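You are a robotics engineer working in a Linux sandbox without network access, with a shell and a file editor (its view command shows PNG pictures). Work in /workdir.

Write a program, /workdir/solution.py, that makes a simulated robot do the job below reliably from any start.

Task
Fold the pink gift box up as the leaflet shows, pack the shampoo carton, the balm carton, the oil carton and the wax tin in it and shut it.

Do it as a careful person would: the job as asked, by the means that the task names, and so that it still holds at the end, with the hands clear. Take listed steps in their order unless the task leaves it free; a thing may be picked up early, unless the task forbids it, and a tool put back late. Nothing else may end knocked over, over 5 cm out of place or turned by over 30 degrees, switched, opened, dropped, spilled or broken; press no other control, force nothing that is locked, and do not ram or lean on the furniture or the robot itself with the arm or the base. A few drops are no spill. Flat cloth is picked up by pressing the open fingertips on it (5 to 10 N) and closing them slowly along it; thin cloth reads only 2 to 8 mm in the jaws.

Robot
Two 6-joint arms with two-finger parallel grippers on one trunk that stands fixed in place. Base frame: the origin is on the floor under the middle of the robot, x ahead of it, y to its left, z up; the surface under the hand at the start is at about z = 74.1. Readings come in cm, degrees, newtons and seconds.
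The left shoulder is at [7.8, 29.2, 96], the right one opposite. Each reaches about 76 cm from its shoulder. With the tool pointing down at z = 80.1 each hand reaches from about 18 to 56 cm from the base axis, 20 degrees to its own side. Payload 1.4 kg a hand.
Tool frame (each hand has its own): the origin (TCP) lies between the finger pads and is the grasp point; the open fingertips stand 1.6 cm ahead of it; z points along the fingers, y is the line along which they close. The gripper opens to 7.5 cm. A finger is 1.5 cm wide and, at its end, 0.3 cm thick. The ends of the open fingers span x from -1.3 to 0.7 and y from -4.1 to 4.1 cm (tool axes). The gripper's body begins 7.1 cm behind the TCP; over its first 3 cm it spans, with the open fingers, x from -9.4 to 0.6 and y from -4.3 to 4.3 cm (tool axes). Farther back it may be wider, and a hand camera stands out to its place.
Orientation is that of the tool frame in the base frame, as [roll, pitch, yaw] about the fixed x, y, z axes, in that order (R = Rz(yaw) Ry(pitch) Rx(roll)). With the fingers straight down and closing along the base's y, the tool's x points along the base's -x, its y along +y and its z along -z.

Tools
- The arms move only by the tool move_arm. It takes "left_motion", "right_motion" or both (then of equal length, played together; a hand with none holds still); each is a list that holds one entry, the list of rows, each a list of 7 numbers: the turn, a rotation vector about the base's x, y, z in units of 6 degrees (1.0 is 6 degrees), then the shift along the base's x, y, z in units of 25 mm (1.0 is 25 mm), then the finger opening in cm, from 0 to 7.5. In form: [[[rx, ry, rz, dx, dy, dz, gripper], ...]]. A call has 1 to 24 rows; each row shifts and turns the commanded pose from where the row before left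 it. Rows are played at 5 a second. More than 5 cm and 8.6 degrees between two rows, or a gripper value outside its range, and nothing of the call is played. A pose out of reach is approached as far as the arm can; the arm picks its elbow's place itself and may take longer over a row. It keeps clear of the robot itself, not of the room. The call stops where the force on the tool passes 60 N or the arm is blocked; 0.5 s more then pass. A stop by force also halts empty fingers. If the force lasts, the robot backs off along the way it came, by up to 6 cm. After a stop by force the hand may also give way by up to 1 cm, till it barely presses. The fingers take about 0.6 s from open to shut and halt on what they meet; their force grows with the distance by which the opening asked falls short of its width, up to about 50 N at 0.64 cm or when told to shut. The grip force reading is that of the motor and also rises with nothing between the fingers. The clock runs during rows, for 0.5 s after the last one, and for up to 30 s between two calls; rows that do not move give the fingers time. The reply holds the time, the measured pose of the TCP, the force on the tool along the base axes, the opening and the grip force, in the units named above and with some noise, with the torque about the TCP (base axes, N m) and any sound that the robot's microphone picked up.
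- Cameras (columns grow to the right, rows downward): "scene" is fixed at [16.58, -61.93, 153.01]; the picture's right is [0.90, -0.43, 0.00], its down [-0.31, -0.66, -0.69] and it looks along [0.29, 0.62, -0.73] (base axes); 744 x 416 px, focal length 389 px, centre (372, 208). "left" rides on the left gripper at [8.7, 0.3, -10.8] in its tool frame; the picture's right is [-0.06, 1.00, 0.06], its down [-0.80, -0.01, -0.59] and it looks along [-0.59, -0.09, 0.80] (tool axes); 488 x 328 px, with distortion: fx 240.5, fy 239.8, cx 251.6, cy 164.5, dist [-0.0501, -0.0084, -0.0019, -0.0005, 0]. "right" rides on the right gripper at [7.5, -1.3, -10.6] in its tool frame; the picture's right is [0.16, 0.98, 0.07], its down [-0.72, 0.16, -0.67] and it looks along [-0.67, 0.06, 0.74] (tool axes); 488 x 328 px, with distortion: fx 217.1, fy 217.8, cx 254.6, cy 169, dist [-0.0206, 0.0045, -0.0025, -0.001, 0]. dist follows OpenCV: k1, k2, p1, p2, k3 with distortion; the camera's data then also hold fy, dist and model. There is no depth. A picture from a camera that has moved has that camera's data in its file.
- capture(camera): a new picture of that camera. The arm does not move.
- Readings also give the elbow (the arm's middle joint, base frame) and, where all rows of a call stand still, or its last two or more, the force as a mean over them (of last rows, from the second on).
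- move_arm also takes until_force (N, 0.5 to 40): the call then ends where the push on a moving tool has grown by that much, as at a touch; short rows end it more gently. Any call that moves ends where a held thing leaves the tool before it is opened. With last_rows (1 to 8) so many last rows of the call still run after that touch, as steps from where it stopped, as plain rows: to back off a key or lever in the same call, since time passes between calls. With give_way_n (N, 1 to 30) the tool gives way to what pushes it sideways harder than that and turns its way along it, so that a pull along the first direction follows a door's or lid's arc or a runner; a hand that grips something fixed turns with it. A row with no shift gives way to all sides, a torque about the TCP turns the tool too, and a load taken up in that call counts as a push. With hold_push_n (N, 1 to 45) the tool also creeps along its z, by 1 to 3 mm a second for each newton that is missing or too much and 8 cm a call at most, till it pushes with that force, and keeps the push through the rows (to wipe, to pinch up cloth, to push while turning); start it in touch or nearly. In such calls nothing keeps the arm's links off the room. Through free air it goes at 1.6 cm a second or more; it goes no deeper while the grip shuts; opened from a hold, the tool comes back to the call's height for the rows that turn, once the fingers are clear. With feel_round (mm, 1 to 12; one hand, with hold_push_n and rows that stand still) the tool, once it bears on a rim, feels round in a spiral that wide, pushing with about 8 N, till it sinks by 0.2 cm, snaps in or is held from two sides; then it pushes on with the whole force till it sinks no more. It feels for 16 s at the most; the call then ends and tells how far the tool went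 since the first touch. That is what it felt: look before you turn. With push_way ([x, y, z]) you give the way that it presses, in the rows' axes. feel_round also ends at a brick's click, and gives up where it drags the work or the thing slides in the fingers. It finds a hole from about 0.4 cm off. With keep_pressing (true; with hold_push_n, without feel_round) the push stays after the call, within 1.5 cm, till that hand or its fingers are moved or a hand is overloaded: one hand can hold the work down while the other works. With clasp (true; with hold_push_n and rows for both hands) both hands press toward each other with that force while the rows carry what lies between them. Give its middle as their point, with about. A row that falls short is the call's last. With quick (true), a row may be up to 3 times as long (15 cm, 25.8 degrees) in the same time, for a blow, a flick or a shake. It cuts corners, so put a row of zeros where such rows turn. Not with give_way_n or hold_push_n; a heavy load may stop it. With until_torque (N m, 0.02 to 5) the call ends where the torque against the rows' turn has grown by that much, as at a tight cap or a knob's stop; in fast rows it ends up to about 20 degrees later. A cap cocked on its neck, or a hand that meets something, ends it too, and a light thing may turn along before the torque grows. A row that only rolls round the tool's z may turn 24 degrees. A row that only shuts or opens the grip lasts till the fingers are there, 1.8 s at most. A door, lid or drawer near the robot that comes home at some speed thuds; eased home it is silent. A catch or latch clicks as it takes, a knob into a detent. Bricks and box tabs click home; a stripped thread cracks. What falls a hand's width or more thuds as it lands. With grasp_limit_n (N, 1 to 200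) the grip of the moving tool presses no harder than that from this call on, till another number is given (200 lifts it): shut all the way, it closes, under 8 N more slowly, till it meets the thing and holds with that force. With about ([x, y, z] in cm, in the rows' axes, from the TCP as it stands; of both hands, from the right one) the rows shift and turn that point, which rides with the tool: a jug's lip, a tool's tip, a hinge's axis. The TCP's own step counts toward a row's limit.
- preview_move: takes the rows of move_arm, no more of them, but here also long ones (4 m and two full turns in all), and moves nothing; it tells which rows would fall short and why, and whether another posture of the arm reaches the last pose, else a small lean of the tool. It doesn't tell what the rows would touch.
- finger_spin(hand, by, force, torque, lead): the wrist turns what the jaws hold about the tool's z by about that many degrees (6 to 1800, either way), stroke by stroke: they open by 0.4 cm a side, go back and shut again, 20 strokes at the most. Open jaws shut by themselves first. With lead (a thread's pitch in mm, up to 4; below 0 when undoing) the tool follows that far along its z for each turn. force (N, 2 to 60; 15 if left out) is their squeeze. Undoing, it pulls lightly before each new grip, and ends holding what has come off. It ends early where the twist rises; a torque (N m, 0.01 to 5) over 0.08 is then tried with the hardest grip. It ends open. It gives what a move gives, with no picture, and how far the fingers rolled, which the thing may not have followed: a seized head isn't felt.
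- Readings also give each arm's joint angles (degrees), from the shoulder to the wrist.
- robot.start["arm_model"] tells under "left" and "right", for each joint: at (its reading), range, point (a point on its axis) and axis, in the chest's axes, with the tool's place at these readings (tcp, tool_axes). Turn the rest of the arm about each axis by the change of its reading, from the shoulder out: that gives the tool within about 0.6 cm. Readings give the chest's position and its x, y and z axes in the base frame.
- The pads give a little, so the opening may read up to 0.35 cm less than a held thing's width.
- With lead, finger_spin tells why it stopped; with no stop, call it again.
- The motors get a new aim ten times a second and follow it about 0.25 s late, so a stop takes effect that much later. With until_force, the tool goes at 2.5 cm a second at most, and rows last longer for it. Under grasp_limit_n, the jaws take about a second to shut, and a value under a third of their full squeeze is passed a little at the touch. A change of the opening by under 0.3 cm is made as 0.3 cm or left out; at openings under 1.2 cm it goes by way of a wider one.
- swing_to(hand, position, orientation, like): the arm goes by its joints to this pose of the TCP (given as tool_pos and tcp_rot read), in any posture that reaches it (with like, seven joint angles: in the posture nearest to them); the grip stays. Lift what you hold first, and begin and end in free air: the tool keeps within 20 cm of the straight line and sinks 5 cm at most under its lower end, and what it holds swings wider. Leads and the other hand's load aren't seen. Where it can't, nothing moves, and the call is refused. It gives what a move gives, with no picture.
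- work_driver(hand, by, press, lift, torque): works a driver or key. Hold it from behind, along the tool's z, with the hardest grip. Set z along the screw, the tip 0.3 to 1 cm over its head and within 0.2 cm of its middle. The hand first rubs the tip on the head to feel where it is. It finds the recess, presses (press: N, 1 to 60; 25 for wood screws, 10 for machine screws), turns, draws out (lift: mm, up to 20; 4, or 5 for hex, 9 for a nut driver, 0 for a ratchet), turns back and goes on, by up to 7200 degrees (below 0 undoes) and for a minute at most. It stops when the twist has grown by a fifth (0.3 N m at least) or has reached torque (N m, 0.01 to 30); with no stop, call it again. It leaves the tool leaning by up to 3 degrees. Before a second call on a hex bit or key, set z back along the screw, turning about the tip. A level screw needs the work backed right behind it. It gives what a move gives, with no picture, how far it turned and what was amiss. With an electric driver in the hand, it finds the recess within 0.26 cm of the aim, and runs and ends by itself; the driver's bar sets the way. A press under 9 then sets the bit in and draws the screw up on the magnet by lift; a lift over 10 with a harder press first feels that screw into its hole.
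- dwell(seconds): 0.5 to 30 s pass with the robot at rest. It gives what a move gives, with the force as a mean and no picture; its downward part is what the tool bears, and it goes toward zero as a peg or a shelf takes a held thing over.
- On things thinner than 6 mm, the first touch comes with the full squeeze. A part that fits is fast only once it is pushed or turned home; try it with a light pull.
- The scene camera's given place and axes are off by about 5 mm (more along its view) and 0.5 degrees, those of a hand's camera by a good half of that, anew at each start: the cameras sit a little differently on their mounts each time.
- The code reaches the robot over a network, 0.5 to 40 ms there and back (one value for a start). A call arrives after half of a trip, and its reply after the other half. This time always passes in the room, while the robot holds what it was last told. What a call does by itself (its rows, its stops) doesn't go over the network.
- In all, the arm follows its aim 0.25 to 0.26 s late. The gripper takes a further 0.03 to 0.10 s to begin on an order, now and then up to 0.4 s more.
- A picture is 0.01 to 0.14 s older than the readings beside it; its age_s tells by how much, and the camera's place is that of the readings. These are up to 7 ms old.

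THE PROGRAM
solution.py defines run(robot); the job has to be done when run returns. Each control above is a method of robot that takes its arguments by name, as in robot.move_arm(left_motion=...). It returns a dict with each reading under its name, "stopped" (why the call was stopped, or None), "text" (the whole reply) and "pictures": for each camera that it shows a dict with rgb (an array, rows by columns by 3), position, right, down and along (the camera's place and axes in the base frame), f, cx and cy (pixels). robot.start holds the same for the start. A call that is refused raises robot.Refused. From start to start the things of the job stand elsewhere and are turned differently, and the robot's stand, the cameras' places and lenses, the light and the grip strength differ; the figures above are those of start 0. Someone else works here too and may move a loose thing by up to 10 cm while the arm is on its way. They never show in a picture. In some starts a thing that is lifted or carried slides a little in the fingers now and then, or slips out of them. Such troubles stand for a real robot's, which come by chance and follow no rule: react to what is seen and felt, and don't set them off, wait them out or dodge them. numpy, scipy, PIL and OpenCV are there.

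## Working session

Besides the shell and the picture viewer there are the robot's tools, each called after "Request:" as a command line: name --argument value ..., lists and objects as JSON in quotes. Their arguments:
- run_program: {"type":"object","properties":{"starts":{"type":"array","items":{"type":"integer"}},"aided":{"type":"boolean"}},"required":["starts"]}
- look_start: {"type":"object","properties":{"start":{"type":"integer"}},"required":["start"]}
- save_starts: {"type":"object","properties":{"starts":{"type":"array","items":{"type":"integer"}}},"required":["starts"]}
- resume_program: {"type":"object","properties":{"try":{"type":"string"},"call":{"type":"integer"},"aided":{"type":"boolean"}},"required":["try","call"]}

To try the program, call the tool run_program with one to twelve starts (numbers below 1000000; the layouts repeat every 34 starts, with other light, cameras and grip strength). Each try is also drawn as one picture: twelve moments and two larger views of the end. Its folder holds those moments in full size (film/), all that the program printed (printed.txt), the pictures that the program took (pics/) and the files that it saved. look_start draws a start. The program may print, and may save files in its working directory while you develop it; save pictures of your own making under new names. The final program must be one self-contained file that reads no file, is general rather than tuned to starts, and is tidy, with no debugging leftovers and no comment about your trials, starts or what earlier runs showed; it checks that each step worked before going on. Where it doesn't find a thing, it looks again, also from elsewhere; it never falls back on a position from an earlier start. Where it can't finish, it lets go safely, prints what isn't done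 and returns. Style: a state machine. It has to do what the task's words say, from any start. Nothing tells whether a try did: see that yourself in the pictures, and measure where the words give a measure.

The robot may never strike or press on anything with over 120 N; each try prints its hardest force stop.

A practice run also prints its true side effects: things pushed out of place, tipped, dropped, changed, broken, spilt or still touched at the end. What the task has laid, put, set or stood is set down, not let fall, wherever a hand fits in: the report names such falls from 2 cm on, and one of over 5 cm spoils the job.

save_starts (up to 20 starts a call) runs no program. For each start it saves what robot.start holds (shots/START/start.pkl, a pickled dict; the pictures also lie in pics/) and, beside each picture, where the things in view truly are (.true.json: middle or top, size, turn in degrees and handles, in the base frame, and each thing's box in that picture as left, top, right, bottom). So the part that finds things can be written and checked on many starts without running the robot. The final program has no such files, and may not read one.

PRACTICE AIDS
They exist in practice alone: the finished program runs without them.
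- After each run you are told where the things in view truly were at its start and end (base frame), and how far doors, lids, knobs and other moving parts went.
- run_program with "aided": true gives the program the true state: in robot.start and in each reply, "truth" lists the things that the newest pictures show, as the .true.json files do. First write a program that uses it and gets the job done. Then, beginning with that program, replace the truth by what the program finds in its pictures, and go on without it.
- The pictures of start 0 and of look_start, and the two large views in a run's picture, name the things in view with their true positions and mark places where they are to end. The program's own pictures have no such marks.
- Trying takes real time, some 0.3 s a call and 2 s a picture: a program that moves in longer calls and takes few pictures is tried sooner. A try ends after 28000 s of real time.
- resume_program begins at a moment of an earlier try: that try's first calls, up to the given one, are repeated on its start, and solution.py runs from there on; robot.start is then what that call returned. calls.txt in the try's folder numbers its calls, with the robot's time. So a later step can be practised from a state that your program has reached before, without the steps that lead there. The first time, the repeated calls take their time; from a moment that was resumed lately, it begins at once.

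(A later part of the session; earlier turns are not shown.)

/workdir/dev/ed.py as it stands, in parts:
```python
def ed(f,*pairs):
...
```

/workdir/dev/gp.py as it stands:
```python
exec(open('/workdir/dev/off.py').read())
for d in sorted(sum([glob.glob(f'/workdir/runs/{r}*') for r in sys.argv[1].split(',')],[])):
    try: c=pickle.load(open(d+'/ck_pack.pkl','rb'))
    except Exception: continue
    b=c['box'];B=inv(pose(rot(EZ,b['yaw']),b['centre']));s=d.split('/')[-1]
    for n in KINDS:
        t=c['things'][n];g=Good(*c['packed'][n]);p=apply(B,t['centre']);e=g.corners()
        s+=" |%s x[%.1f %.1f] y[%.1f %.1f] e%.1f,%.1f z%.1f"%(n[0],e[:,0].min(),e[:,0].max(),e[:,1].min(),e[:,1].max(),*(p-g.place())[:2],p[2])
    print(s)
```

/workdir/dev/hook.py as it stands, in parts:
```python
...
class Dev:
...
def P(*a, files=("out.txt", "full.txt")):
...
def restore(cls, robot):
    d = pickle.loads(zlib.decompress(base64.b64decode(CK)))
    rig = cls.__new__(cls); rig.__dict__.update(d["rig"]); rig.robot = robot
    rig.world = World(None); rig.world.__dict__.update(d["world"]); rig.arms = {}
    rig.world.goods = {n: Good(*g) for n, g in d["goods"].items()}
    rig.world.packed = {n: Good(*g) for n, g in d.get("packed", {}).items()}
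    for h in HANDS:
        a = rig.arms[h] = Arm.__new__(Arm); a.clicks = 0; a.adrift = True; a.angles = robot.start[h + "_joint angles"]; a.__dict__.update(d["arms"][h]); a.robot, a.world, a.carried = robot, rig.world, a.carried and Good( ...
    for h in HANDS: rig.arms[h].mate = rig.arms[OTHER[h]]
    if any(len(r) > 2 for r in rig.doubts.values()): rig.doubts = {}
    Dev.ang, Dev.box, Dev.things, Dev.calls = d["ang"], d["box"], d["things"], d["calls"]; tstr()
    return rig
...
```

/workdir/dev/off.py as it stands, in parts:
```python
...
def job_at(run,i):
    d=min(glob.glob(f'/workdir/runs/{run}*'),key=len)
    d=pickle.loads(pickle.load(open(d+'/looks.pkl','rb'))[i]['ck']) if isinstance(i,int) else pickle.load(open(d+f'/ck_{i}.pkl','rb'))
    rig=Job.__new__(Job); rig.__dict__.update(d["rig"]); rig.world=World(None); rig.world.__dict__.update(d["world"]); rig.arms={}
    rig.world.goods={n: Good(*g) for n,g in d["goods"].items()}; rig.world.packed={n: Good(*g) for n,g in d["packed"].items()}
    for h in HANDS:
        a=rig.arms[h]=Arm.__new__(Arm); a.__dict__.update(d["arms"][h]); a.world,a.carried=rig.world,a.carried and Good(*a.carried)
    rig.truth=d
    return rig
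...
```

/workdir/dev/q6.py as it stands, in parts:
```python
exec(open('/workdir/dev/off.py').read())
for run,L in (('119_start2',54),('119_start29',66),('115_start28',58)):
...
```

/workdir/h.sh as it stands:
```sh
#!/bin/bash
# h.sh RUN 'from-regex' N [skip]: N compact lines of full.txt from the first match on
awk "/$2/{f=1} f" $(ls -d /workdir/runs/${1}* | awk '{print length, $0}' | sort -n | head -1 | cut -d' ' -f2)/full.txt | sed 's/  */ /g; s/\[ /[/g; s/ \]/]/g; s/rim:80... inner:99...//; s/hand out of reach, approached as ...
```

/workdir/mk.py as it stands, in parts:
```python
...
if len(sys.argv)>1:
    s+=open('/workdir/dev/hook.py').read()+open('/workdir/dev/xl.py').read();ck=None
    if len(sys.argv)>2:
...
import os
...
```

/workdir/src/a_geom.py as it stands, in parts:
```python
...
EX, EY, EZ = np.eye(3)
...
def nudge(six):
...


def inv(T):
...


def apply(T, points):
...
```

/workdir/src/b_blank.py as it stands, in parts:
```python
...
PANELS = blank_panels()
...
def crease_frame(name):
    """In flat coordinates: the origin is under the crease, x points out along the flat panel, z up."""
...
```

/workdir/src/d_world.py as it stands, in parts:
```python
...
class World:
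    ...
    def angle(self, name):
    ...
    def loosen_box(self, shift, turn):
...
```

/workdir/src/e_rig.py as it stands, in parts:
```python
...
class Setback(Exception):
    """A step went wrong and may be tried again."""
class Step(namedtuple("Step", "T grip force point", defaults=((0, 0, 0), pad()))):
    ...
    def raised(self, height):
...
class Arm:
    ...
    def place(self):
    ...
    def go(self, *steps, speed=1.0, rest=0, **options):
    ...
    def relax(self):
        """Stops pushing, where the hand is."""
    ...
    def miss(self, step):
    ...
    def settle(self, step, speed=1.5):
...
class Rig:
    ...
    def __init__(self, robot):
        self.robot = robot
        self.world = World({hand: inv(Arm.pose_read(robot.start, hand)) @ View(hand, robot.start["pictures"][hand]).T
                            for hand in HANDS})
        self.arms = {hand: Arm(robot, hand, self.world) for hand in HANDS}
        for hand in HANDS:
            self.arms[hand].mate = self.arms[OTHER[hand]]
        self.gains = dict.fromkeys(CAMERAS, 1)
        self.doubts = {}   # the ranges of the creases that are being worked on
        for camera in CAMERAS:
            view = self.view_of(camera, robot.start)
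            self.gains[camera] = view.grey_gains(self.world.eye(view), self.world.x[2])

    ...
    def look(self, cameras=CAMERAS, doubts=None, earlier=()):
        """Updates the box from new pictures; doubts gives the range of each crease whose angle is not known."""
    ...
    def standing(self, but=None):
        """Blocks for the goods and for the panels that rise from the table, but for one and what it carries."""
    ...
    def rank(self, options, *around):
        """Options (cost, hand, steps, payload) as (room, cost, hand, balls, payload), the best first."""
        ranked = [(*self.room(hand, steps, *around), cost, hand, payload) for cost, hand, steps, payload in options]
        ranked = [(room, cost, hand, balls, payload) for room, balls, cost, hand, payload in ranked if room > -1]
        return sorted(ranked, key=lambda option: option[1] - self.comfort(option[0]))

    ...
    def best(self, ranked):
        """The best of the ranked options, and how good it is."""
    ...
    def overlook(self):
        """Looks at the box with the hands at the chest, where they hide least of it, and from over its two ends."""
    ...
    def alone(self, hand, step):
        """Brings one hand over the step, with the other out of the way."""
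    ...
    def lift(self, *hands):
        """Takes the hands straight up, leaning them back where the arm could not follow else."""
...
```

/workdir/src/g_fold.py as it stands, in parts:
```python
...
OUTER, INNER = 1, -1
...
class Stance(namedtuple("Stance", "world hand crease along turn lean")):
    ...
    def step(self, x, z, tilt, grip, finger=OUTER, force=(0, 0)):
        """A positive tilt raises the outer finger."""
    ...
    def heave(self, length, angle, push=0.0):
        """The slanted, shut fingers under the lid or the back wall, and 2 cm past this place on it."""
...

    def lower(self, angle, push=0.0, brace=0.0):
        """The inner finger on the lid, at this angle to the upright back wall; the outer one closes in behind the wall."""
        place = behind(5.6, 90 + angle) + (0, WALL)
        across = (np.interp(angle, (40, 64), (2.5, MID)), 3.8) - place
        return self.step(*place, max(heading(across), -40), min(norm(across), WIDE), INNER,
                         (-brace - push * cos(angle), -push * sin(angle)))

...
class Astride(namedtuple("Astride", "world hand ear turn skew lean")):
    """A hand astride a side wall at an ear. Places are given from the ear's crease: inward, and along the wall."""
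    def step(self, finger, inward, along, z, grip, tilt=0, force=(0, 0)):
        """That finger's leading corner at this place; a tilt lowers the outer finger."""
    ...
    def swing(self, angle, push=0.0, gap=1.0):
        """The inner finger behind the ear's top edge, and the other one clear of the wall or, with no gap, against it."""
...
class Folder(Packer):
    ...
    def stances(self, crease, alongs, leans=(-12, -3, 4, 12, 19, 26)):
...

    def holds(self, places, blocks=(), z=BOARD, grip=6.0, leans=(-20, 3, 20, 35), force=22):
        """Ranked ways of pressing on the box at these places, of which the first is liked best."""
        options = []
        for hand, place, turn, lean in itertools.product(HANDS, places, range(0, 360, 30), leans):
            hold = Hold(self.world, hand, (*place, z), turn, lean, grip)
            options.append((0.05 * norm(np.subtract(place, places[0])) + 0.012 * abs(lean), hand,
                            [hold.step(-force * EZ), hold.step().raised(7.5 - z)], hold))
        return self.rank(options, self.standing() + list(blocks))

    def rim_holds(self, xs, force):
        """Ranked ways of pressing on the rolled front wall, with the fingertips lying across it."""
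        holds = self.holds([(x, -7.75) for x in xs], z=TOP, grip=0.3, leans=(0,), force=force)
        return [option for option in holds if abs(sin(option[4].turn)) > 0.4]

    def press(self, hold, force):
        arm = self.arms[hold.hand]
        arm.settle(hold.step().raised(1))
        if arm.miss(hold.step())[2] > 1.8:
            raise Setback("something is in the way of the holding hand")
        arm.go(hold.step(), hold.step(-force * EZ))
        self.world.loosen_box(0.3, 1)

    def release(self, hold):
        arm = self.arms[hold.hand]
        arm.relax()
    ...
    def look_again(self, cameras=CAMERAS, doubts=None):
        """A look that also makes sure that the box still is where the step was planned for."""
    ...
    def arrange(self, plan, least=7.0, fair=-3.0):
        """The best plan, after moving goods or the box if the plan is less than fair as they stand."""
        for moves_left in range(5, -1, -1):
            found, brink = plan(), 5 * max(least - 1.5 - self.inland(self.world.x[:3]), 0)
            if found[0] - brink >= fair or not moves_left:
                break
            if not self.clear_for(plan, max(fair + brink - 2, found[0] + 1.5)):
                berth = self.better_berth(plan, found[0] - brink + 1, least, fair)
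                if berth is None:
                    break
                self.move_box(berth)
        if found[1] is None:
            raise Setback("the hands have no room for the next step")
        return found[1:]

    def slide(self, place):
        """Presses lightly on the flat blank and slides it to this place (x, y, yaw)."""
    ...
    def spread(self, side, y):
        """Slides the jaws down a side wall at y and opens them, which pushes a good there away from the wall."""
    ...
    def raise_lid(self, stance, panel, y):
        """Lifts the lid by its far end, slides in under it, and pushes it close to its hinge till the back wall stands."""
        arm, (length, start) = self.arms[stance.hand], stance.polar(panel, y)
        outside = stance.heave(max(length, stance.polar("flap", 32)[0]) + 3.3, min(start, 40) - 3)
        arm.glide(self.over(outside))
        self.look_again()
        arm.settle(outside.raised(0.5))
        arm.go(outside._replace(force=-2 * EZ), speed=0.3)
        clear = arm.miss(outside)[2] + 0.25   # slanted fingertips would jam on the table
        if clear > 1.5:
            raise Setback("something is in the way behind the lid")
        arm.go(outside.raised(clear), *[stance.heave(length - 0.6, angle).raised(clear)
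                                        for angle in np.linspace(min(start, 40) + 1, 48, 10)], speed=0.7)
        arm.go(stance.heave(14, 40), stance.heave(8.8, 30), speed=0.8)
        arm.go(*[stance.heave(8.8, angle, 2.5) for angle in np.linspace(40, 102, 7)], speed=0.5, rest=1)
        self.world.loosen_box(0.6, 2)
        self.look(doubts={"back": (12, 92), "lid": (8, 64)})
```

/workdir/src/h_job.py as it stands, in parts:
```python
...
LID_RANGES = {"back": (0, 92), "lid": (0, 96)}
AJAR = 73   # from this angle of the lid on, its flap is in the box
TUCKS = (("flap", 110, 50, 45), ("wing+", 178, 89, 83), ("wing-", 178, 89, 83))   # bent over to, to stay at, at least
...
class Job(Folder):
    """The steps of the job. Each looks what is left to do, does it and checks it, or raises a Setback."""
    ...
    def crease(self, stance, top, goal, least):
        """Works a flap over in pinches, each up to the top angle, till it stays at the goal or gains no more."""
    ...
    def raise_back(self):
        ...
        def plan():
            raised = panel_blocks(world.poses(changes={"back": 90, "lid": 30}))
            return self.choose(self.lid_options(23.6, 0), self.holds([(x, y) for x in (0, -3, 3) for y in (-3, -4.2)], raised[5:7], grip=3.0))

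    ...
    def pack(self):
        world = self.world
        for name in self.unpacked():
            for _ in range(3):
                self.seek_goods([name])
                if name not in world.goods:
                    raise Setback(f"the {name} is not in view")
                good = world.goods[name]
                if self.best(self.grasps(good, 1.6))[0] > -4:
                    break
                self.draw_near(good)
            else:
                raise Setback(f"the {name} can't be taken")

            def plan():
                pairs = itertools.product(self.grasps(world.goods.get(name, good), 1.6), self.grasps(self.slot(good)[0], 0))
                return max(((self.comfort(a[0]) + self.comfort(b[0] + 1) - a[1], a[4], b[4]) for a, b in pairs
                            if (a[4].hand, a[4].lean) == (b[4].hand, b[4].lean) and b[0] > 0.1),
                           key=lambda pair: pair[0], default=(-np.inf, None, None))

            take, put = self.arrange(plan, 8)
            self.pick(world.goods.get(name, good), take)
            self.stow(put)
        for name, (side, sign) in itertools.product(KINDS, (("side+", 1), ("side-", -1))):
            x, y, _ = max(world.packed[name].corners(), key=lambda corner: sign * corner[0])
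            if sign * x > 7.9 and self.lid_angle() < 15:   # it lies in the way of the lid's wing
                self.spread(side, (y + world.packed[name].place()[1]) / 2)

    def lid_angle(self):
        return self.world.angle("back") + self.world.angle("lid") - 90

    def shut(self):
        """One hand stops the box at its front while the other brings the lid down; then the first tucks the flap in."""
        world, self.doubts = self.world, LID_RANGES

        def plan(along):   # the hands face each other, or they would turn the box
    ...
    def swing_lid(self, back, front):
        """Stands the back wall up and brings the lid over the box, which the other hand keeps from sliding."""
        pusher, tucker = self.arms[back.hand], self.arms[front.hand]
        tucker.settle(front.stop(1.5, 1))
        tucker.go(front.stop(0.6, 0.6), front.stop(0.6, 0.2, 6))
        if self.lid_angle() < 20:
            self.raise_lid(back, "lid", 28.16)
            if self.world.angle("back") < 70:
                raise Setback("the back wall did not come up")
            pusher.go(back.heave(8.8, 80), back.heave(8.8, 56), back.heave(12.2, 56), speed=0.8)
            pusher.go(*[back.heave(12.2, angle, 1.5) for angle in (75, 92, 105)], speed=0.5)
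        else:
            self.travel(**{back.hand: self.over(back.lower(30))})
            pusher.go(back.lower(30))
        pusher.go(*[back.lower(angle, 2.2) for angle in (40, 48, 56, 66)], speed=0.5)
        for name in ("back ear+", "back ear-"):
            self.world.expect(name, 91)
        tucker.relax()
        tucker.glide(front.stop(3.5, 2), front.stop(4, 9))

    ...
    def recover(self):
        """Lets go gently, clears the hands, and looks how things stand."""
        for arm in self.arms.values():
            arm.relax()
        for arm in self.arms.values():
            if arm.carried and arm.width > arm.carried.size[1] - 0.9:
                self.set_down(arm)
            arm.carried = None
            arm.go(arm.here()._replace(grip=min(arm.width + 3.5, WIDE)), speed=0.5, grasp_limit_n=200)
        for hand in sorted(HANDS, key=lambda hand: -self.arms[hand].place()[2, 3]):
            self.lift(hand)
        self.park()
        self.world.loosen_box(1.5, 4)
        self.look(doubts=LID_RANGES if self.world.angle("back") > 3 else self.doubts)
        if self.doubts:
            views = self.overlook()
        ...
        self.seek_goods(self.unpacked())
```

```bash
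cd /workdir && python3 - <<'E'
exec(open('dev/ed.py').read())
ed('src/g_fold.py', '''leans=(-20, 3, 20, 35), force=22):''','''leans=(-20, -8, 3, 20, 35), force=22, margin=0.5):''',
'''        return self.rank(options, self.standing() + list(blocks))
''','''        return self.rank(options, [(T, low - margin, high + margin) for T, low, high in self.standing()] + list(blocks))
''',
'''leans=(0,), force=force)''','''leans=(0,), force=force, margin=0)''',
'''        arm.go(hold.step(), hold.step(-force * EZ))
        self.world.loosen_box(0.3, 1)
''','''        arm.go(hold.step(), hold.step(-force * EZ))
        self.world.loosen_box(0.3, 1)
        if arm.miss(hold.step())[2] > 0.9:
            raise Setback("the holding hand does not reach the card")
''',
'''            raise Setback("the hands have no room for the next step")
        return found[1:]
''','''            raise Setback("the hands have no room for the next step")
        self.chosen = [choice[1:] for choice in found[1:]]
        return found[1:]
''',
'''        self.look(doubts={"back": (12, 92), "lid": (8, 64)})
''','''        self.look(doubts={"back": (12, 92), "lid": (8, 80)})
        if 45 < self.world.angle("back") < 78:   # the lid's hinge has given way, so push the wall itself
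            arm.go(stance.heave(8.8, 66), stance.heave(7.4, 40), stance.heave(5.8, 40), speed=0.6)
            arm.go(*[stance.heave(5.8, angle, 5) for angle in (55, 70, 85, 95)], speed=0.4, rest=1)
            self.world.loosen_box(0.6, 2)
            self.look(doubts={"back": (12, 92), "lid": (8, 80)})

    def tuck_ear(self, name):
        """Pushes a back ear in again that stands out over the back wall and would jam it."""
        along = apply(inv(crease_frame("back")), (5.6 * np.sign(PANELS[name].crease[0]), 0, 0))[1]
        stance, = self.arrange(lambda: self.best(self.rank([(cost, s.hand, [s.nudge(3).raised(4), s.nudge(3), s.nudge(0)], s)
                                                            for cost, s in self.stances("back", [along])], (), self.standing())))
        arm = self.arms[stance.hand]
        self.alone(stance.hand, stance.nudge(3))
        self.look_again([stance.hand, "scene"])
        arm.settle(stance.nudge(3))
        arm.go(stance.nudge(-0.5), speed=0.4, rest=1)
        arm.go(stance.nudge(1))
        self.lift(stance.hand)
        self.world.loosen_box(0.6, 2)
''',
'''    def lower(self, angle, push=0.0, brace=0.0):''','''    def nudge(self, x):
        """The shut fingertips over the sloping back wall, behind an ear."""
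        return self.step(x, 3.3, 0, 0.2, INNER)

    def lower(self, angle, push=0.0, brace=0.0):''')
ed('src/e_rig.py','''        self.doubts = {}   # the ranges of the creases that are being worked on
''','''        self.doubts = {}   # the ranges of the creases that are being worked on
        self.chosen, self.failed = [], []   # the stances last chosen, and those that ended in a setback
''',
'''        ranked = [(room, cost, hand, balls, payload) for room, balls, cost, hand, payload in ranked if room > -1]
''','''        ranked = [(room, cost + 0.8 * self.failed.count(payload[1:]), hand, balls, payload)
                  for room, balls, cost, hand, payload in ranked if room > -1]
''')
ed('src/h_job.py','''changes={"back": 90, "lid": 30}''','''changes={"back": 90, "lid": 22}''',
'''for y in (-3, -4.2)], raised[5:7]''','''for y in (-3, -1.5)], raised[5:7]''',
'''                self.spread(side, (y + world.packed[name].place()[1]) / 2)
''','''                self.spread(side, (y + world.packed[name].place()[1]) / 2)
        for _ in range(3 * (self.lid_angle() < 0)):
            self.doubts = dict.fromkeys(BACK_EARS, (54, 98))
            self.overlook()
            name = min(BACK_EARS, key=world.angle)
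            if world.angle(name) > 83:
                break
            self.tuck_ear(name)
''',
'''        for name in ("back ear+", "back ear-"):
''','''        for name in BACK_EARS:
''',
'''AJAR = 73''','''BACK_EARS = ("back ear+", "back ear-")
AJAR = 73''',
'''        for arm in self.arms.values():
            arm.relax()
''','''        self.chosen, self.failed = [], self.failed + self.chosen
        for arm in self.arms.values():
            arm.relax()
''')
ed('dev/hook.py','''rig = cls.__new__(cls); rig.__dict__''','''rig = cls.__new__(cls); rig.chosen = []; rig.failed = []; rig.__dict__''')
ed('dev/off.py','''rig=Job.__new__(Job); ''','''rig=Job.__new__(Job); rig.chosen=[]; rig.failed=[]; ''')
E
grep -n "self.rank(" src/*.py | cut -c1-150; grep -n -A26 "def observe" src/d_world.py | cut -d- -f2-; ./mk.py x1 119_start14 95 PACK
```

```text
src/f_pack.py:91:        return self.rank(options, self.standing(good.name), (), self.leeway(good))
src/f_pack.py:112:        hook = self.best(self.rank(options, self.standing(good.name), (), self.leeway(good) + 2))[1]
src/f_pack.py:209:        step = self.best(self.rank(options))[1]
src/g_fold.py:204:        return self.rank(options, [(T, low - margin, high + margin) for T, low, high in self.standing()] + list(blocks))
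src/g_fold.py:345:        hold = self.best(self.rank(options, self.loose(), self.standing()))[1]
src/g_fold.py:376:        stance = self.best(self.rank(options, self.loose(), self.standing()))[1]
src/g_fold.py:400:        stance = self.best(self.rank([(cost, s.hand, [s.astride(7, 3.5), s.astride(1.5, 3.0)], s)
src/g_fold.py:489:        return self.rank([(cost + 2 * (not -5 < s.lean < 22), s.hand, [
src/g_fold.py:519:            return self.choose(self.rank(options, self.loose(), self.standing()), self.holds(places))
src/g_fold.py:543:            works = self.rank([(cost, s.hand, [s.scoop(11, 0).raised(11), s.scoop(11, 0), s.scoop(9.7, 95), s.clamp(20, -35, 0, down
src/g_fold.py:624:        return self.rank([(cost + 0.3 * abs(s.along), s.hand, [
src/g_fold.py:655:        stance, = self.arrange(lambda: self.best(self.rank([(cost, s.hand, [s.nudge(3).raised(4), s.nudge(3), s.nudge(0)], s)
src/h_job.py:234:            fronts = self.rank([(cost + 0.3 * abs(along), s.hand, [
263:    def observe(self, views, doubts):
        """Takes in the views, and tells what share of the box's outline they bear out."""
        creases = [i for i in self.CREASE.values() if self.P[i, i] > 0.02]
        self.P[creases, creases] += 4
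        best, fits = self.fit(views, self.x, doubts), []
        if doubts:
            for guess in self.scan(views, best[0], doubts):
                start = self.x.copy()
                for name, angle in guess.items():
                    self.expect(name, self.angle(name), 2 + len(guess))
                    start[self.CREASE[name]] = angle
                fits.append(self.fit(views, start))
            best = max(fits, key=lambda fit: self.merits(views, fit[0], [{}], 1.5)[0])
        self.x, self.P = best
        hit, due = self.support(views, self.x, 1.5, False)
        return hit / (due + 1)

    def update(self, views, doubts):
        """Like observe; but if the box is not where it was, doubts the arms too, and then searches for it anew."""
        x, P = self.x.copy(), self.P.copy()
        self.match = self.observe(views, doubts)
        for far, enough in ((False, 0.72), (True, 0.6 * (len(views) > 1))):
            if self.match < enough:
                first, self.x, self.P = (self.x, self.P, self.match), x.copy(), P.copy()
                if far:
                    self.find_box(views, self.x[3] + np.arange(-45, 46, 3))
                else:
119_start14 call 953
```

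Request:
resume_program --try "119_start14" --call 953 --aided true

```text
start 14: the program ran to its end; ended at 1455 s after 118 calls; force stops 0; side effects: none; picture: runs/120_start14/film.png
truly, at the start (base frame, cm): pink gift box middle [39.6, -3.4, 74.2], turned -9.0 degrees; shampoo carton middle [37.3, -35.5, 75.2], turned -90.0 degrees; pink gift box inside top [39.6, -3.3, 74.4], turned -9.0 degrees; balm carton middle [54.0, 34.3, 75.1], turned 18.0 degrees; oil carton middle [52.1, -31.5, 75.1], turned -6.0 degrees; wax tin middle [44.3, 46.0, 75.2], turned -179.0 degrees; pink gift box left lid wing middle [32.6, 18.8, 74.2], turned to 0.0 degrees (shut 90.0, open 0.0); pink gift box lid middle [42.9, 16.8, 74.2], turned to 0.0 degrees (shut 90.0, open 0.0); pink gift box left back ear middle [29.9, 8.8, 74.2], turned to 0.0 degrees (shut 90.0, open 0.0); pink gift box lid flap middle [44.4, 26.3, 74.2], turned to 0.0 degrees (shut 90.0, open 0.0); pink gift box back wall middle [41.3, 7.0, 74.2], turned to -0.0 degrees (shut 90.0, open 0.0); pink gift box left front ear middle [26.5, -12.2, 74.2], turned to -0.0 degrees (shut 90.0, open 0.0); pink gift box wall top middle [37.5, -16.5, 74.2], turned to -0.0 degrees (shut 90.0, open 0.0); pink gift box right lid wing middle [53.3, 15.5, 74.2], turned to 0.0 degrees (shut 90.0, open 0.0); pink gift box front wall middle [37.9, -13.8, 74.2], turned to -0.0 degrees (shut 90.0, open 0.0); pink gift box inner wall middle [37.0, -19.1, 74.2], turned to 0.0 degrees (shut 90.0, open 0.0)
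truly, at the end (base frame, cm): pink gift box inside top [40.1, -8.4, 74.4], turned -1.0 degrees; pink gift box wall top middle [40.0, -16.5, 79.0], turned to 80.6 degrees (shut 90.0, open 0.0); pink gift box front wall middle [40.0, -16.8, 76.6], turned to 89.5 degrees (shut 90.0, open 0.0); pink gift box inner wall middle [40.0, -16.1, 76.7], turned to 98.4 degrees (shut 90.0, open 0.0); pink gift box left side middle [30.9, -8.5, 76.6], turned to 90.2 degrees (shut 90.0, open 0.0); pink gift box left lid wing middle [31.6, -8.0, 76.8], turned to 96.3 degrees (shut 90.0, open 0.0); pink gift box lid middle [40.1, -7.9, 78.6], turned to 94.9 degrees (shut 90.0, open 0.0); pink gift box right side middle [49.2, -8.7, 76.6], turned to 90.6 degrees (shut 90.0, open 0.0); pink gift box back wall middle [40.2, -0.3, 76.6], turned to 87.5 degrees (shut 90.0, open 0.0)
truly, parts that move: pink gift box left lid wing turns from 90 (shut) to 0 (open) degrees: 0 at the start, 0 to 172 on the way, 96.3 at the end; pink gift box lid turns from 90 (shut) to 0 (open) degrees: 0 at the start, -0.3 to 95 on the way, 94.9 at the end; pink gift box left back ear turns from 90 (shut) to 0 (open) degrees: 0 at the start, -77.3 to 172 on the way, 89.4 at the end; pink gift box lid flap turns from 90 (shut) to 0 (open) degrees: 0 at the start, 0 to 117.1 on the way, 84.7 at the end; pink gift box back wall turns from 90 (shut) to 0 (open) degrees: -0 at the start, -0.4 to 90.6 on the way, 87.5 at the end; pink gift box left front ear turns from 90 (shut) to 0 (open) degrees: -0 at the start, -76.9 to 172 on the way, 89.6 at the end; pink gift box wall top turns from 90 (shut) to 0 (open) degrees: -0 at the start, -0 to 112.9 on the way, 80.6 at the end; pink gift box right lid wing turns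 from 90 (shut) to 0 (open) degrees: 0 at the start, 0 to 168.3 on the way, 91.3 at the end
```

```bash
cd /workdir; ./h.sh 120 '== pack' 44 | grep "=\|look\|SETB\|Error" | cut -c1-120;  grep "SETB\|END" runs/120*/full.txt | cut -c1-150; L=$(awk '/== shut/{n++} n==1' runs/119_start14/full.txt | grep -o "look#[0-9]*" | tail -1 | cut -c6-); ./mk.py x1 119_start14 $L SHUT
```

```text
== pack
 look#0 c963 0.00 [0.3 -0.1 0.1 0.8] be-:90/90 be+:75/74
 look#1 c967 ls 0.85 [0.3 -0.1 0.1 0.7] 
 l [5.7 8.2 3.7] m [0.1 0.5 0.4] F [1 -2 0] g0.3/0 be+=98
 l [5.5 9.1 3.5] m [-0.1 -0.1 0.2] F [-4 3 0] g0.3/0 be+=94
 look#2 c983 0.00 [0.3 -0.2 0.1 0.8] be-:90/90 be+:95/94
CK pack c983 t=1339 w-=98 lid=6 be-=90 flap=60 back=2 fe-=90 rim=80 w+=93 front=90 inner=99 s-=90 be+=94 s+=91 fe+=90 bo
== shut
 look#3 c988 lrs 0.85 [0.3 -0.1 0.1 0.8] 
 look#4 c996 lrs 0.88 [0.3 -0.1 0.1 0.8] 
 l [-0.2 20. 13.3] m [-0.2 0.1 -0.1] F [0 -1 0] g0.2/0 lid=21 back=33
 l [0.1 14.5 3.2] m [0.1 0.1 0.1] F [1 -1 -2] g0.2/0 back=26
 l [0. 6.8 7.1] m [0. -0.1 0.2] F [1 -2 0] g0.2/0 lid=28 back=90 box=39.9,-8.6,-1,t0
 look#5 c1006 lrs 0.86 [0.3 -0.2 0.1 0.2] lid:30/28 back:89/90
 l [-0.2 14.1 8.4] m [-0.2 0.1 -0.2] F [0 0 1] g0.2/0 lid=18 back=49
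 l [-0.1 5.6 10.2] m [-0.1 -0.1 0.1] F [2 -2 0] g0.2/0 lid=31 back=90
 l [-0. 3.2 8.] m [-0. 0.1 0.8] F [3 -3 -4] g6.2/0 lid=60 be-=93
END call 1071 t=1455 w-=96 lid=95 be-=89 flap=85 back=88 fe-=90 rim=81 w+=91 front=90 inner=98 s-=90 be+=93 s+=91 fe+=90 box=40.1,-8.6,-1,t0
119_start14 call 1031
```

Request:
resume_program --try "119_start14" --call 1031 --aided true

```text
start 14: the program ran to its end; ended at 1529 s after 91 calls; force stops 0; side effects: none; picture: runs/121_start14/film.png
truly, at the start (base frame, cm): pink gift box middle [39.6, -3.4, 74.2], turned -9.0 degrees; shampoo carton middle [37.3, -35.5, 75.2], turned -90.0 degrees; pink gift box inside top [39.6, -3.3, 74.4], turned -9.0 degrees; balm carton middle [54.0, 34.3, 75.1], turned 18.0 degrees; oil carton middle [52.1, -31.5, 75.1], turned -6.0 degrees; wax tin middle [44.3, 46.0, 75.2], turned -179.0 degrees; pink gift box left lid wing middle [32.6, 18.8, 74.2], turned to 0.0 degrees (shut 90.0, open 0.0); pink gift box lid middle [42.9, 16.8, 74.2], turned to 0.0 degrees (shut 90.0, open 0.0); pink gift box left back ear middle [29.9, 8.8, 74.2], turned to 0.0 degrees (shut 90.0, open 0.0); pink gift box lid flap middle [44.4, 26.3, 74.2], turned to 0.0 degrees (shut 90.0, open 0.0); pink gift box back wall middle [41.3, 7.0, 74.2], turned to -0.0 degrees (shut 90.0, open 0.0); pink gift box left front ear middle [26.5, -12.2, 74.2], turned to -0.0 degrees (shut 90.0, open 0.0); pink gift box wall top middle [37.5, -16.5, 74.2], turned to -0.0 degrees (shut 90.0, open 0.0); pink gift box right lid wing middle [53.3, 15.5, 74.2], turned to 0.0 degrees (shut 90.0, open 0.0); pink gift box front wall middle [37.9, -13.8, 74.2], turned to -0.0 degrees (shut 90.0, open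 0.0); pink gift box inner wall middle [37.0, -19.1, 74.2], turned to 0.0 degrees (shut 90.0, open 0.0)
truly, at the end (base frame, cm): pink gift box inside top [40.0, -6.5, 74.4], turned -1.0 degrees; pink gift box wall top middle [39.9, -14.5, 79.0], turned to 80.4 degrees (shut 90.0, open 0.0); pink gift box front wall middle [39.9, -14.8, 76.6], turned to 89.5 degrees (shut 90.0, open 0.0); pink gift box inner wall middle [39.9, -14.1, 76.7], turned to 98.6 degrees (shut 90.0, open 0.0); pink gift box lid flap middle [39.9, -13.7, 77.0], turned to 86.9 degrees (shut 90.0, open 0.0); pink gift box left side middle [30.9, -6.6, 76.6], turned to 90.1 degrees (shut 90.0, open 0.0); pink gift box left lid wing middle [31.5, -6.2, 77.1], turned to 96.0 degrees (shut 90.0, open 0.0); pink gift box lid middle [40.0, -6.0, 78.9], turned to 92.7 degrees (shut 90.0, open 0.0); pink gift box right side middle [49.2, -6.8, 76.6], turned to 90.1 degrees (shut 90.0, open 0.0); pink gift box back wall middle [40.1, 1.6, 76.6], turned to 87.3 degrees (shut 90.0, open 0.0)
truly, parts that move: pink gift box left lid wing turns from 90 (shut) to 0 (open) degrees: 0 at the start, 0 to 98.4 on the way, 96 at the end; pink gift box lid turns from 90 (shut) to 0 (open) degrees: 0 at the start, 0 to 92.7 on the way, 92.7 at the end; pink gift box left back ear turns from 90 (shut) to 0 (open) degrees: 0 at the start, 0 to 104 on the way, 89.4 at the end; pink gift box lid flap turns from 90 (shut) to 0 (open) degrees: 0 at the start, 0 to 119.9 on the way, 86.9 at the end; pink gift box back wall turns from 90 (shut) to 0 (open) degrees: -0 at the start, -0 to 91 on the way, 87.3 at the end; pink gift box left front ear turns from 90 (shut) to 0 (open) degrees: -0 at the start, -0 to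 -0 on the way, -0 at the end; pink gift box wall top turns from 90 (shut) to 0 (open) degrees: -0 at the start, -0 to 80.4 on the way, 80.4 at the end; pink gift box right lid wing turns from 90 (shut) to 0 (open) degrees: 0 at the start, 0 to 93.8 on the way, 91.4 at the end
```

```bash
cd /workdir && ./h.sh 121 '== shut' 36 | grep "=\|look\|SETB\|Error" | cut -c1-120;  grep "SETB\|END" runs/121*/full.txt | cut -c1-100; cat > dev/x3.py <<'E'
def main(robot):
    Dev.cheat = False; Dev.verbose = 2
    job = restore(Job, robot); s = Astride(job.world, "left", "back ear-", -90, 0, 36); arm = job.arms["left"]; start = job.world.angle(s.ear) - 25
    arm.settle(s.swing(start))
    arm.go(*[s.swing(angle, 1.5) for angle in np.linspace(start, 110, 5)], s.swing(130, 1.5, 0.25), speed=0.6)
    for a in (145, 155, 162, 167, 170, 173, 176, 178, 178):
        arm.go(s.swing(a, 0, 0), speed=0.3, grasp_limit_n=25); r = robot.dwell(seconds=0.5); P(r["right_ft_force"])
E
./mk.py x3 119_start31 53
```

```text
== shut
 look#0 c1036 lrs 0.83 [0.3 -0.2 0.1 -0.4] be-:97/90
 look#1 c1044 lrs 0.86 [0.3 -0.2 0.1 -0.4] be-:97/90
 l [-0.1 19.4 11.7] m [-0.1 0. -0.1] F [-1 1 1] g0.4/0 back=19
 l [0.2 14.4 3.] m [0.2 -0. -0.] F [0 0 -1] g0.4/0 back=16
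 l [0.4 7.6 7.9] m [0.4 0.7 1.] F [5 -10 -8] g0.3/0 lid=61 be-=98 back=65 be+=105 box=40.5,-6.6,-5,t0
 look#2 c1052 lrs 0.86 [0.3 -0.2 0.1 0.4] lid:62/61 back:64/65 be+:93/105
 l [0.6 12.1 2.8] m [0.6 0.9 0.4] F [4 -6 -5] g0.3/0 lid=42 be-=91 back=38 be+=92
 l [0.4 8.4 4.8] m [0.4 0.4 0.9] F [5 -12 -8] g0.3/0 be-=99 back=91 be+=99
 look#3 c1057 lrs 0.82 [0.3 -0.2 0.1 0.5] lid:42/41 back:90/91
 l [-0.2 13.7 8.5] m [-0.2 -0.3 0.] F [-1 1 2] g0.3/0 be-=91 back=50 be+=93 box=39.9,-6.6,0,t0
 l [0. 5.4 10.2] m [0. -0.3 0.2] F [0 -1 0] g0.3/0 lid=54 back=75
 l [0.1 3. 8.9] m [0.1 -0.1 1.6] F [7 -7 -13] g6.3/0 lid=58 be-=101 back=91 be+=101
 r [-0.8 -9. 0.9] m [0. 0.1 0.1] F [0 0 0] g0.3/0 be-=98 be+=99
 look#4 c1065 lrs 0.80 [0.3 -0.3 0.1 -0.2] lid:57/58 be-:91/98 back:91/91 be+:91/99
 l [1.2 2.6 8.3] m [0.3 -0.2 1.6] F [4 -3 -8] g6.3/0 lid=62
 look#5 c1069 lrs 0.83 [0.3 -0.3 0.1 -0.4] lid:65/62 be-:91/98 back:87/91 be+:91/99
 l [1.4 2.5 7.9] m [0.3 -0.2 1.6] F [5 -5 -9] g6.3/0 lid=65
 look#6 c1073 lrs 0.86 [0.4 -0.2 0.1 0.1] lid:67/65 be-:91/98 back:88/91 be+:91/99
 look#7 c1075 r 0.75 [0.4 -0.2 0.1 0.1] be-:91/98 be+:91/99
 r [-0.1 -7.9 9.] m [-0.1 -0.1 0.] F [3 2 -1] g0.3/0 flap=78
END call 1122 t=1529 w-=96 lid=93 be-=89 flap=87 back=87 fe-=90 rim=80 w+=91 front=90 inner=99 s-=90
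119_start31 call 438
```

Request:
resume_program --try "119_start31" --call 438 --aided true

```text
start 31: the program ran to its end; ended at 629 s after 22 calls; force stops 0; side effects: care box roll is still touched; care box left side is still touched; care box left back ear is still touched; picture: runs/122_start31/film.png
truly, at the start (base frame, cm): pink gift box middle [47.2, -1.2, 73.8], turned -2.0 degrees; shampoo carton middle [49.6, -28.5, 74.9], turned 110.0 degrees; pink gift box inside top [47.2, -1.0, 74.0], turned -2.0 degrees; balm carton middle [62.9, -21.6, 74.8], turned 68.0 degrees; oil carton middle [42.7, 46.1, 74.8], turned -145.0 degrees; wax tin middle [50.9, 43.3, 74.7], turned -76.0 degrees; pink gift box left lid wing middle [37.3, 19.9, 73.8], turned to 0.0 degrees (shut 90.0, open 0.0); pink gift box left back ear middle [36.0, 9.6, 73.8], turned to 0.0 degrees (shut 90.0, open 0.0); pink gift box lid middle [47.8, 19.3, 73.8], turned to 0.0 degrees (shut 90.0, open 0.0); pink gift box lid flap middle [48.0, 28.9, 73.8], turned to 0.0 degrees (shut 90.0, open 0.0); pink gift box back wall middle [47.5, 9.3, 73.8], turned to -0.0 degrees (shut 90.0, open 0.0); pink gift box left side middle [35.7, -0.9, 73.8], turned to 0.0 degrees (shut 90.0, open 0.0); pink gift box right lid wing middle [58.3, 19.3, 73.8], turned to 0.0 degrees (shut 90.0, open 0.0); pink gift box right back ear middle [59.0, 8.9, 73.8], turned to 0.0 degrees (shut 90.0, open 0.0); pink gift box inner wall middle [46.7, -17.1, 73.8], turned to 0.0 degrees (shut 90.0, open 0.0); pink gift box left front ear middle [35.4, -11.6, 73.8], turned to -0.0 degrees (shut 90.0, open 0.0)
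truly, at the end (base frame, cm): pink gift box middle [43.1, 0.0, 73.8], turned 0.0 degrees; shampoo carton middle [49.6, -28.5, 74.9], turned 110.0 degrees; pink gift box inside top [43.1, 0.2, 74.0], turned 0.0 degrees; balm carton middle [62.9, -21.6, 74.8], turned 68.0 degrees; oil carton middle [42.7, 46.1, 74.8], turned -145.0 degrees; wax tin middle [50.9, 43.3, 74.7], turned -76.0 degrees; pink gift box left back ear middle [34.3, 5.2, 76.2], turned to 172.0 degrees (shut 90.0, open 0.0); pink gift box inner wall middle [43.1, -15.9, 73.9], turned to 0.2 degrees (shut 90.0, open 0.0); pink gift box wall top middle [43.1, -13.2, 73.8], turned to 0.3 degrees (shut 90.0, open 0.0); pink gift box front wall middle [43.1, -10.5, 73.8], turned to -0.2 degrees (shut 90.0, open 0.0); pink gift box left side middle [33.9, 0.0, 76.2], turned to 90.2 degrees (shut 90.0, open 0.0); pink gift box back wall middle [43.1, 10.5, 73.8], turned to 0.0 degrees (shut 90.0, open 0.0); pink gift box left front ear middle [36.8, -7.7, 76.2], turned to 92.3 degrees (shut 90.0, open 0.0); pink gift box right front ear middle [49.5, -7.6, 76.4], turned to 93.5 degrees (shut 90.0, open 0.0); pink gift box left lid wing middle [32.6, 20.8, 73.8], turned to 0.0 degrees (shut 90.0, open 0.0); pink gift box right back ear middle [49.7, 7.7, 76.4], turned to 92.9 degrees (shut 90.0, open 0.0)
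truly, parts that move: pink gift box left lid wing turns from 90 (shut) to 0 (open) degrees: 0 at the start, 0 to 0 on the way, 0 at the end; pink gift box left back ear turns from 90 (shut) to 0 (open) degrees: 0 at the start, -77.4 to 172 on the way, 172 at the end; pink gift box lid turns from 90 (shut) to 0 (open) degrees: 0 at the start, -0.1 to 0.3 on the way, 0.1 at the end; pink gift box lid flap turns from 90 (shut) to 0 (open) degrees: 0 at the start, 0 to 0 on the way, 0 at the end; pink gift box back wall turns from 90 (shut) to 0 (open) degrees: -0 at the start, -0.3 to 0.3 on the way, 0 at the end; pink gift box left side turns from 90 (shut) to 0 (open) degrees: 0 at the start, 0 to 162.2 on the way, 90.2 at the end; pink gift box right lid wing turns from 90 (shut) to 0 (open) degrees: 0 at the start, 0 to 0.5 on the way, 0.4 at the end; pink gift box right back ear turns from 90 (shut) to 0 (open) degrees: 0 at the start, -49.6 to 172 on the way, 92.9 at the end
```

```bash
cd /workdir && ./h.sh 122 'l' 30
```

```text
 l [-8.1 11.4 2.1] m [-0.2 0.1 -0.1] F [-1 1 0] g3.1/0 
 l [-8.1 11.4 2.1] m [-0.3 0.1 -0.1] F [0 0 0] g3.1/0 
 l [-8. 11.4 2.1] m [-0.1 0. -0.1] F [0 0 0] g3.1/0 
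 l [-6.5 5.7 2.3] m [-0.1 -0.2 0.1] F [1 -2 0] g3.3/0 be-=131
 l [-7.3 5.6 2.1] m [-0.2 0.3 -0.1] F [0 -2 -1] g2.0/0 be-=145 s-=91
[-0.9, -1.3, 15.8]
 l [-7.7 5.5 2.] m [-0.2 0.5 -0.2] F [-1 -2 0] g1.7/0 be-=154
[-0.7, -1.7, 15.6]
 l [-8.2 5.4 2.] m [-0.2 0.6 -0.2] F [-2 0 0] g1.3/0 be-=160
[-0.6, -0.3, 15.1]
 l [-8.4 5.3 1.9] m [-0.2 0.6 -0.3] F [0 -1 1] g0.9/0 be-=167
[1.4, -1.1, 14.9]
 l [-8.6 5.3 2.] m [-0.2 0.6 -0.2] F [-2 0 0] g0.7/25 be-=172
[-0.4, -1.0, 15.2]
 l [-8.7 5.2 2.] m [-0.2 0.6 -0.2] F [-1 -1 0] g0.6/60 
[-0.3, -1.1, 14.7]
 l [-8.8 5.2 2.] m [-0.1 0.6 -0.2] F [-1 -1 0] g0.7/10 
[0.1, -1.5, 15.0]
 l [-8.9 5.2 2.] m [0. 0.6 -0.2] F [0 -1 0] g0.6/22 
[0.2, -1.0, 15.7]
 l [-8.9 5.2 2.] m [0. 0.6 -0.2] F [0 0 0] g0.6/22 
[-1.8, -0.6, 14.8]
END call 460 t=629 be-=172 s-=90 be+=93 fe-=92 fe+=94 s+=86 box=43.1,0.0,0,t0
```

```bash
cd /workdir && ls && wc src/*.py && cat mk.py && cat dev/sb.sh
```

```text
__pycache__
b.sh
c.sh
dev
f.sh
g.sh
h.sh
mk.py
o.sh
pics
runs
shots
solution.py
src
start0
v
x.sh
y.sh
   194    989   6532 src/a_geom.py
   120    684   5125 src/b_blank.py
   164   1177   8713 src/c_view.py
   295   1854  15494 src/d_world.py
    81    472   3713 src/e_goods.py
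   412   2518  21751 src/e_rig.py
   213   1231  11311 src/f_pack.py
   664   4353  37325 src/g_fold.py
   370   1787  18318 src/h_job.py
    57    251   2056 src/i_run.py
  2570  15316 130338 total
#!/usr/bin/env python3
import sys,glob,zlib,base64,py_compile,pickle
s="".join(open(f).read() for f in sorted(glob.glob('/workdir/src/[a-z]_*.py')))
if len(sys.argv)>1:
    s+=open('/workdir/dev/hook.py').read()+open('/workdir/dev/xl.py').read();ck=None
    if len(sys.argv)>2:
        d=glob.glob('/workdir/runs/%s*'%sys.argv[2]);d=min(d,key=len)
        ck=pickle.load(open(d+'/looks.pkl','rb'))[int(sys.argv[3])]['ck'] if sys.argv[3].isdigit() else open(d+'/ck_%s.pkl'%sys.argv[3],'rb').read()
        print(d.split('/')[-1],'call',pickle.loads(ck)['calls']);ck=base64.b64encode(zlib.compress(ck))
    s+="CK = %r\nSTART = %r\n"%(ck,sys.argv[4] if len(sys.argv)>4 else "SURVEY")+open('/workdir/dev/%s.py'%sys.argv[1]).read()
open('/workdir/solution.py','w').write(s);py_compile.compile('/workdir/solution.py',doraise=True)
import os
if os.environ.get('U'): s=s.replace('Dev.until = None\n','Dev.until = %r\n'%os.environ['U']);open('/workdir/solution.py','w').write(s)
exec(compile(s,'solution.py','exec'),{'__name__':'x'})
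#!/bin/bash
# sb.sh RUNNO : setbacks and end state per start
for d in /workdir/runs/${1}_start*; do echo "-- $(basename $d) $(tail -1 $d/full.txt | grep -o 'call [0-9]*\| lid=[0-9-]*\| flap=[0-9-]*\| w.=[0-9-]*\| back=[0-9-]*' | tr -d '\n') $(grep -c '^CK clear_up' $d/full.txt)"; grep "SETBACK\|Traceback\|Error" $d/full.txt | cut -c9-110 | uniq -c | sed 's/^ *//' | head -14; python3 /workdir/dev/gp.py $(basename $d) 2>&1 | tail -1 | sed 's/ e[-0-9.,]* / /g' | cut -d' ' -f2- | cut -c1-170; done
```

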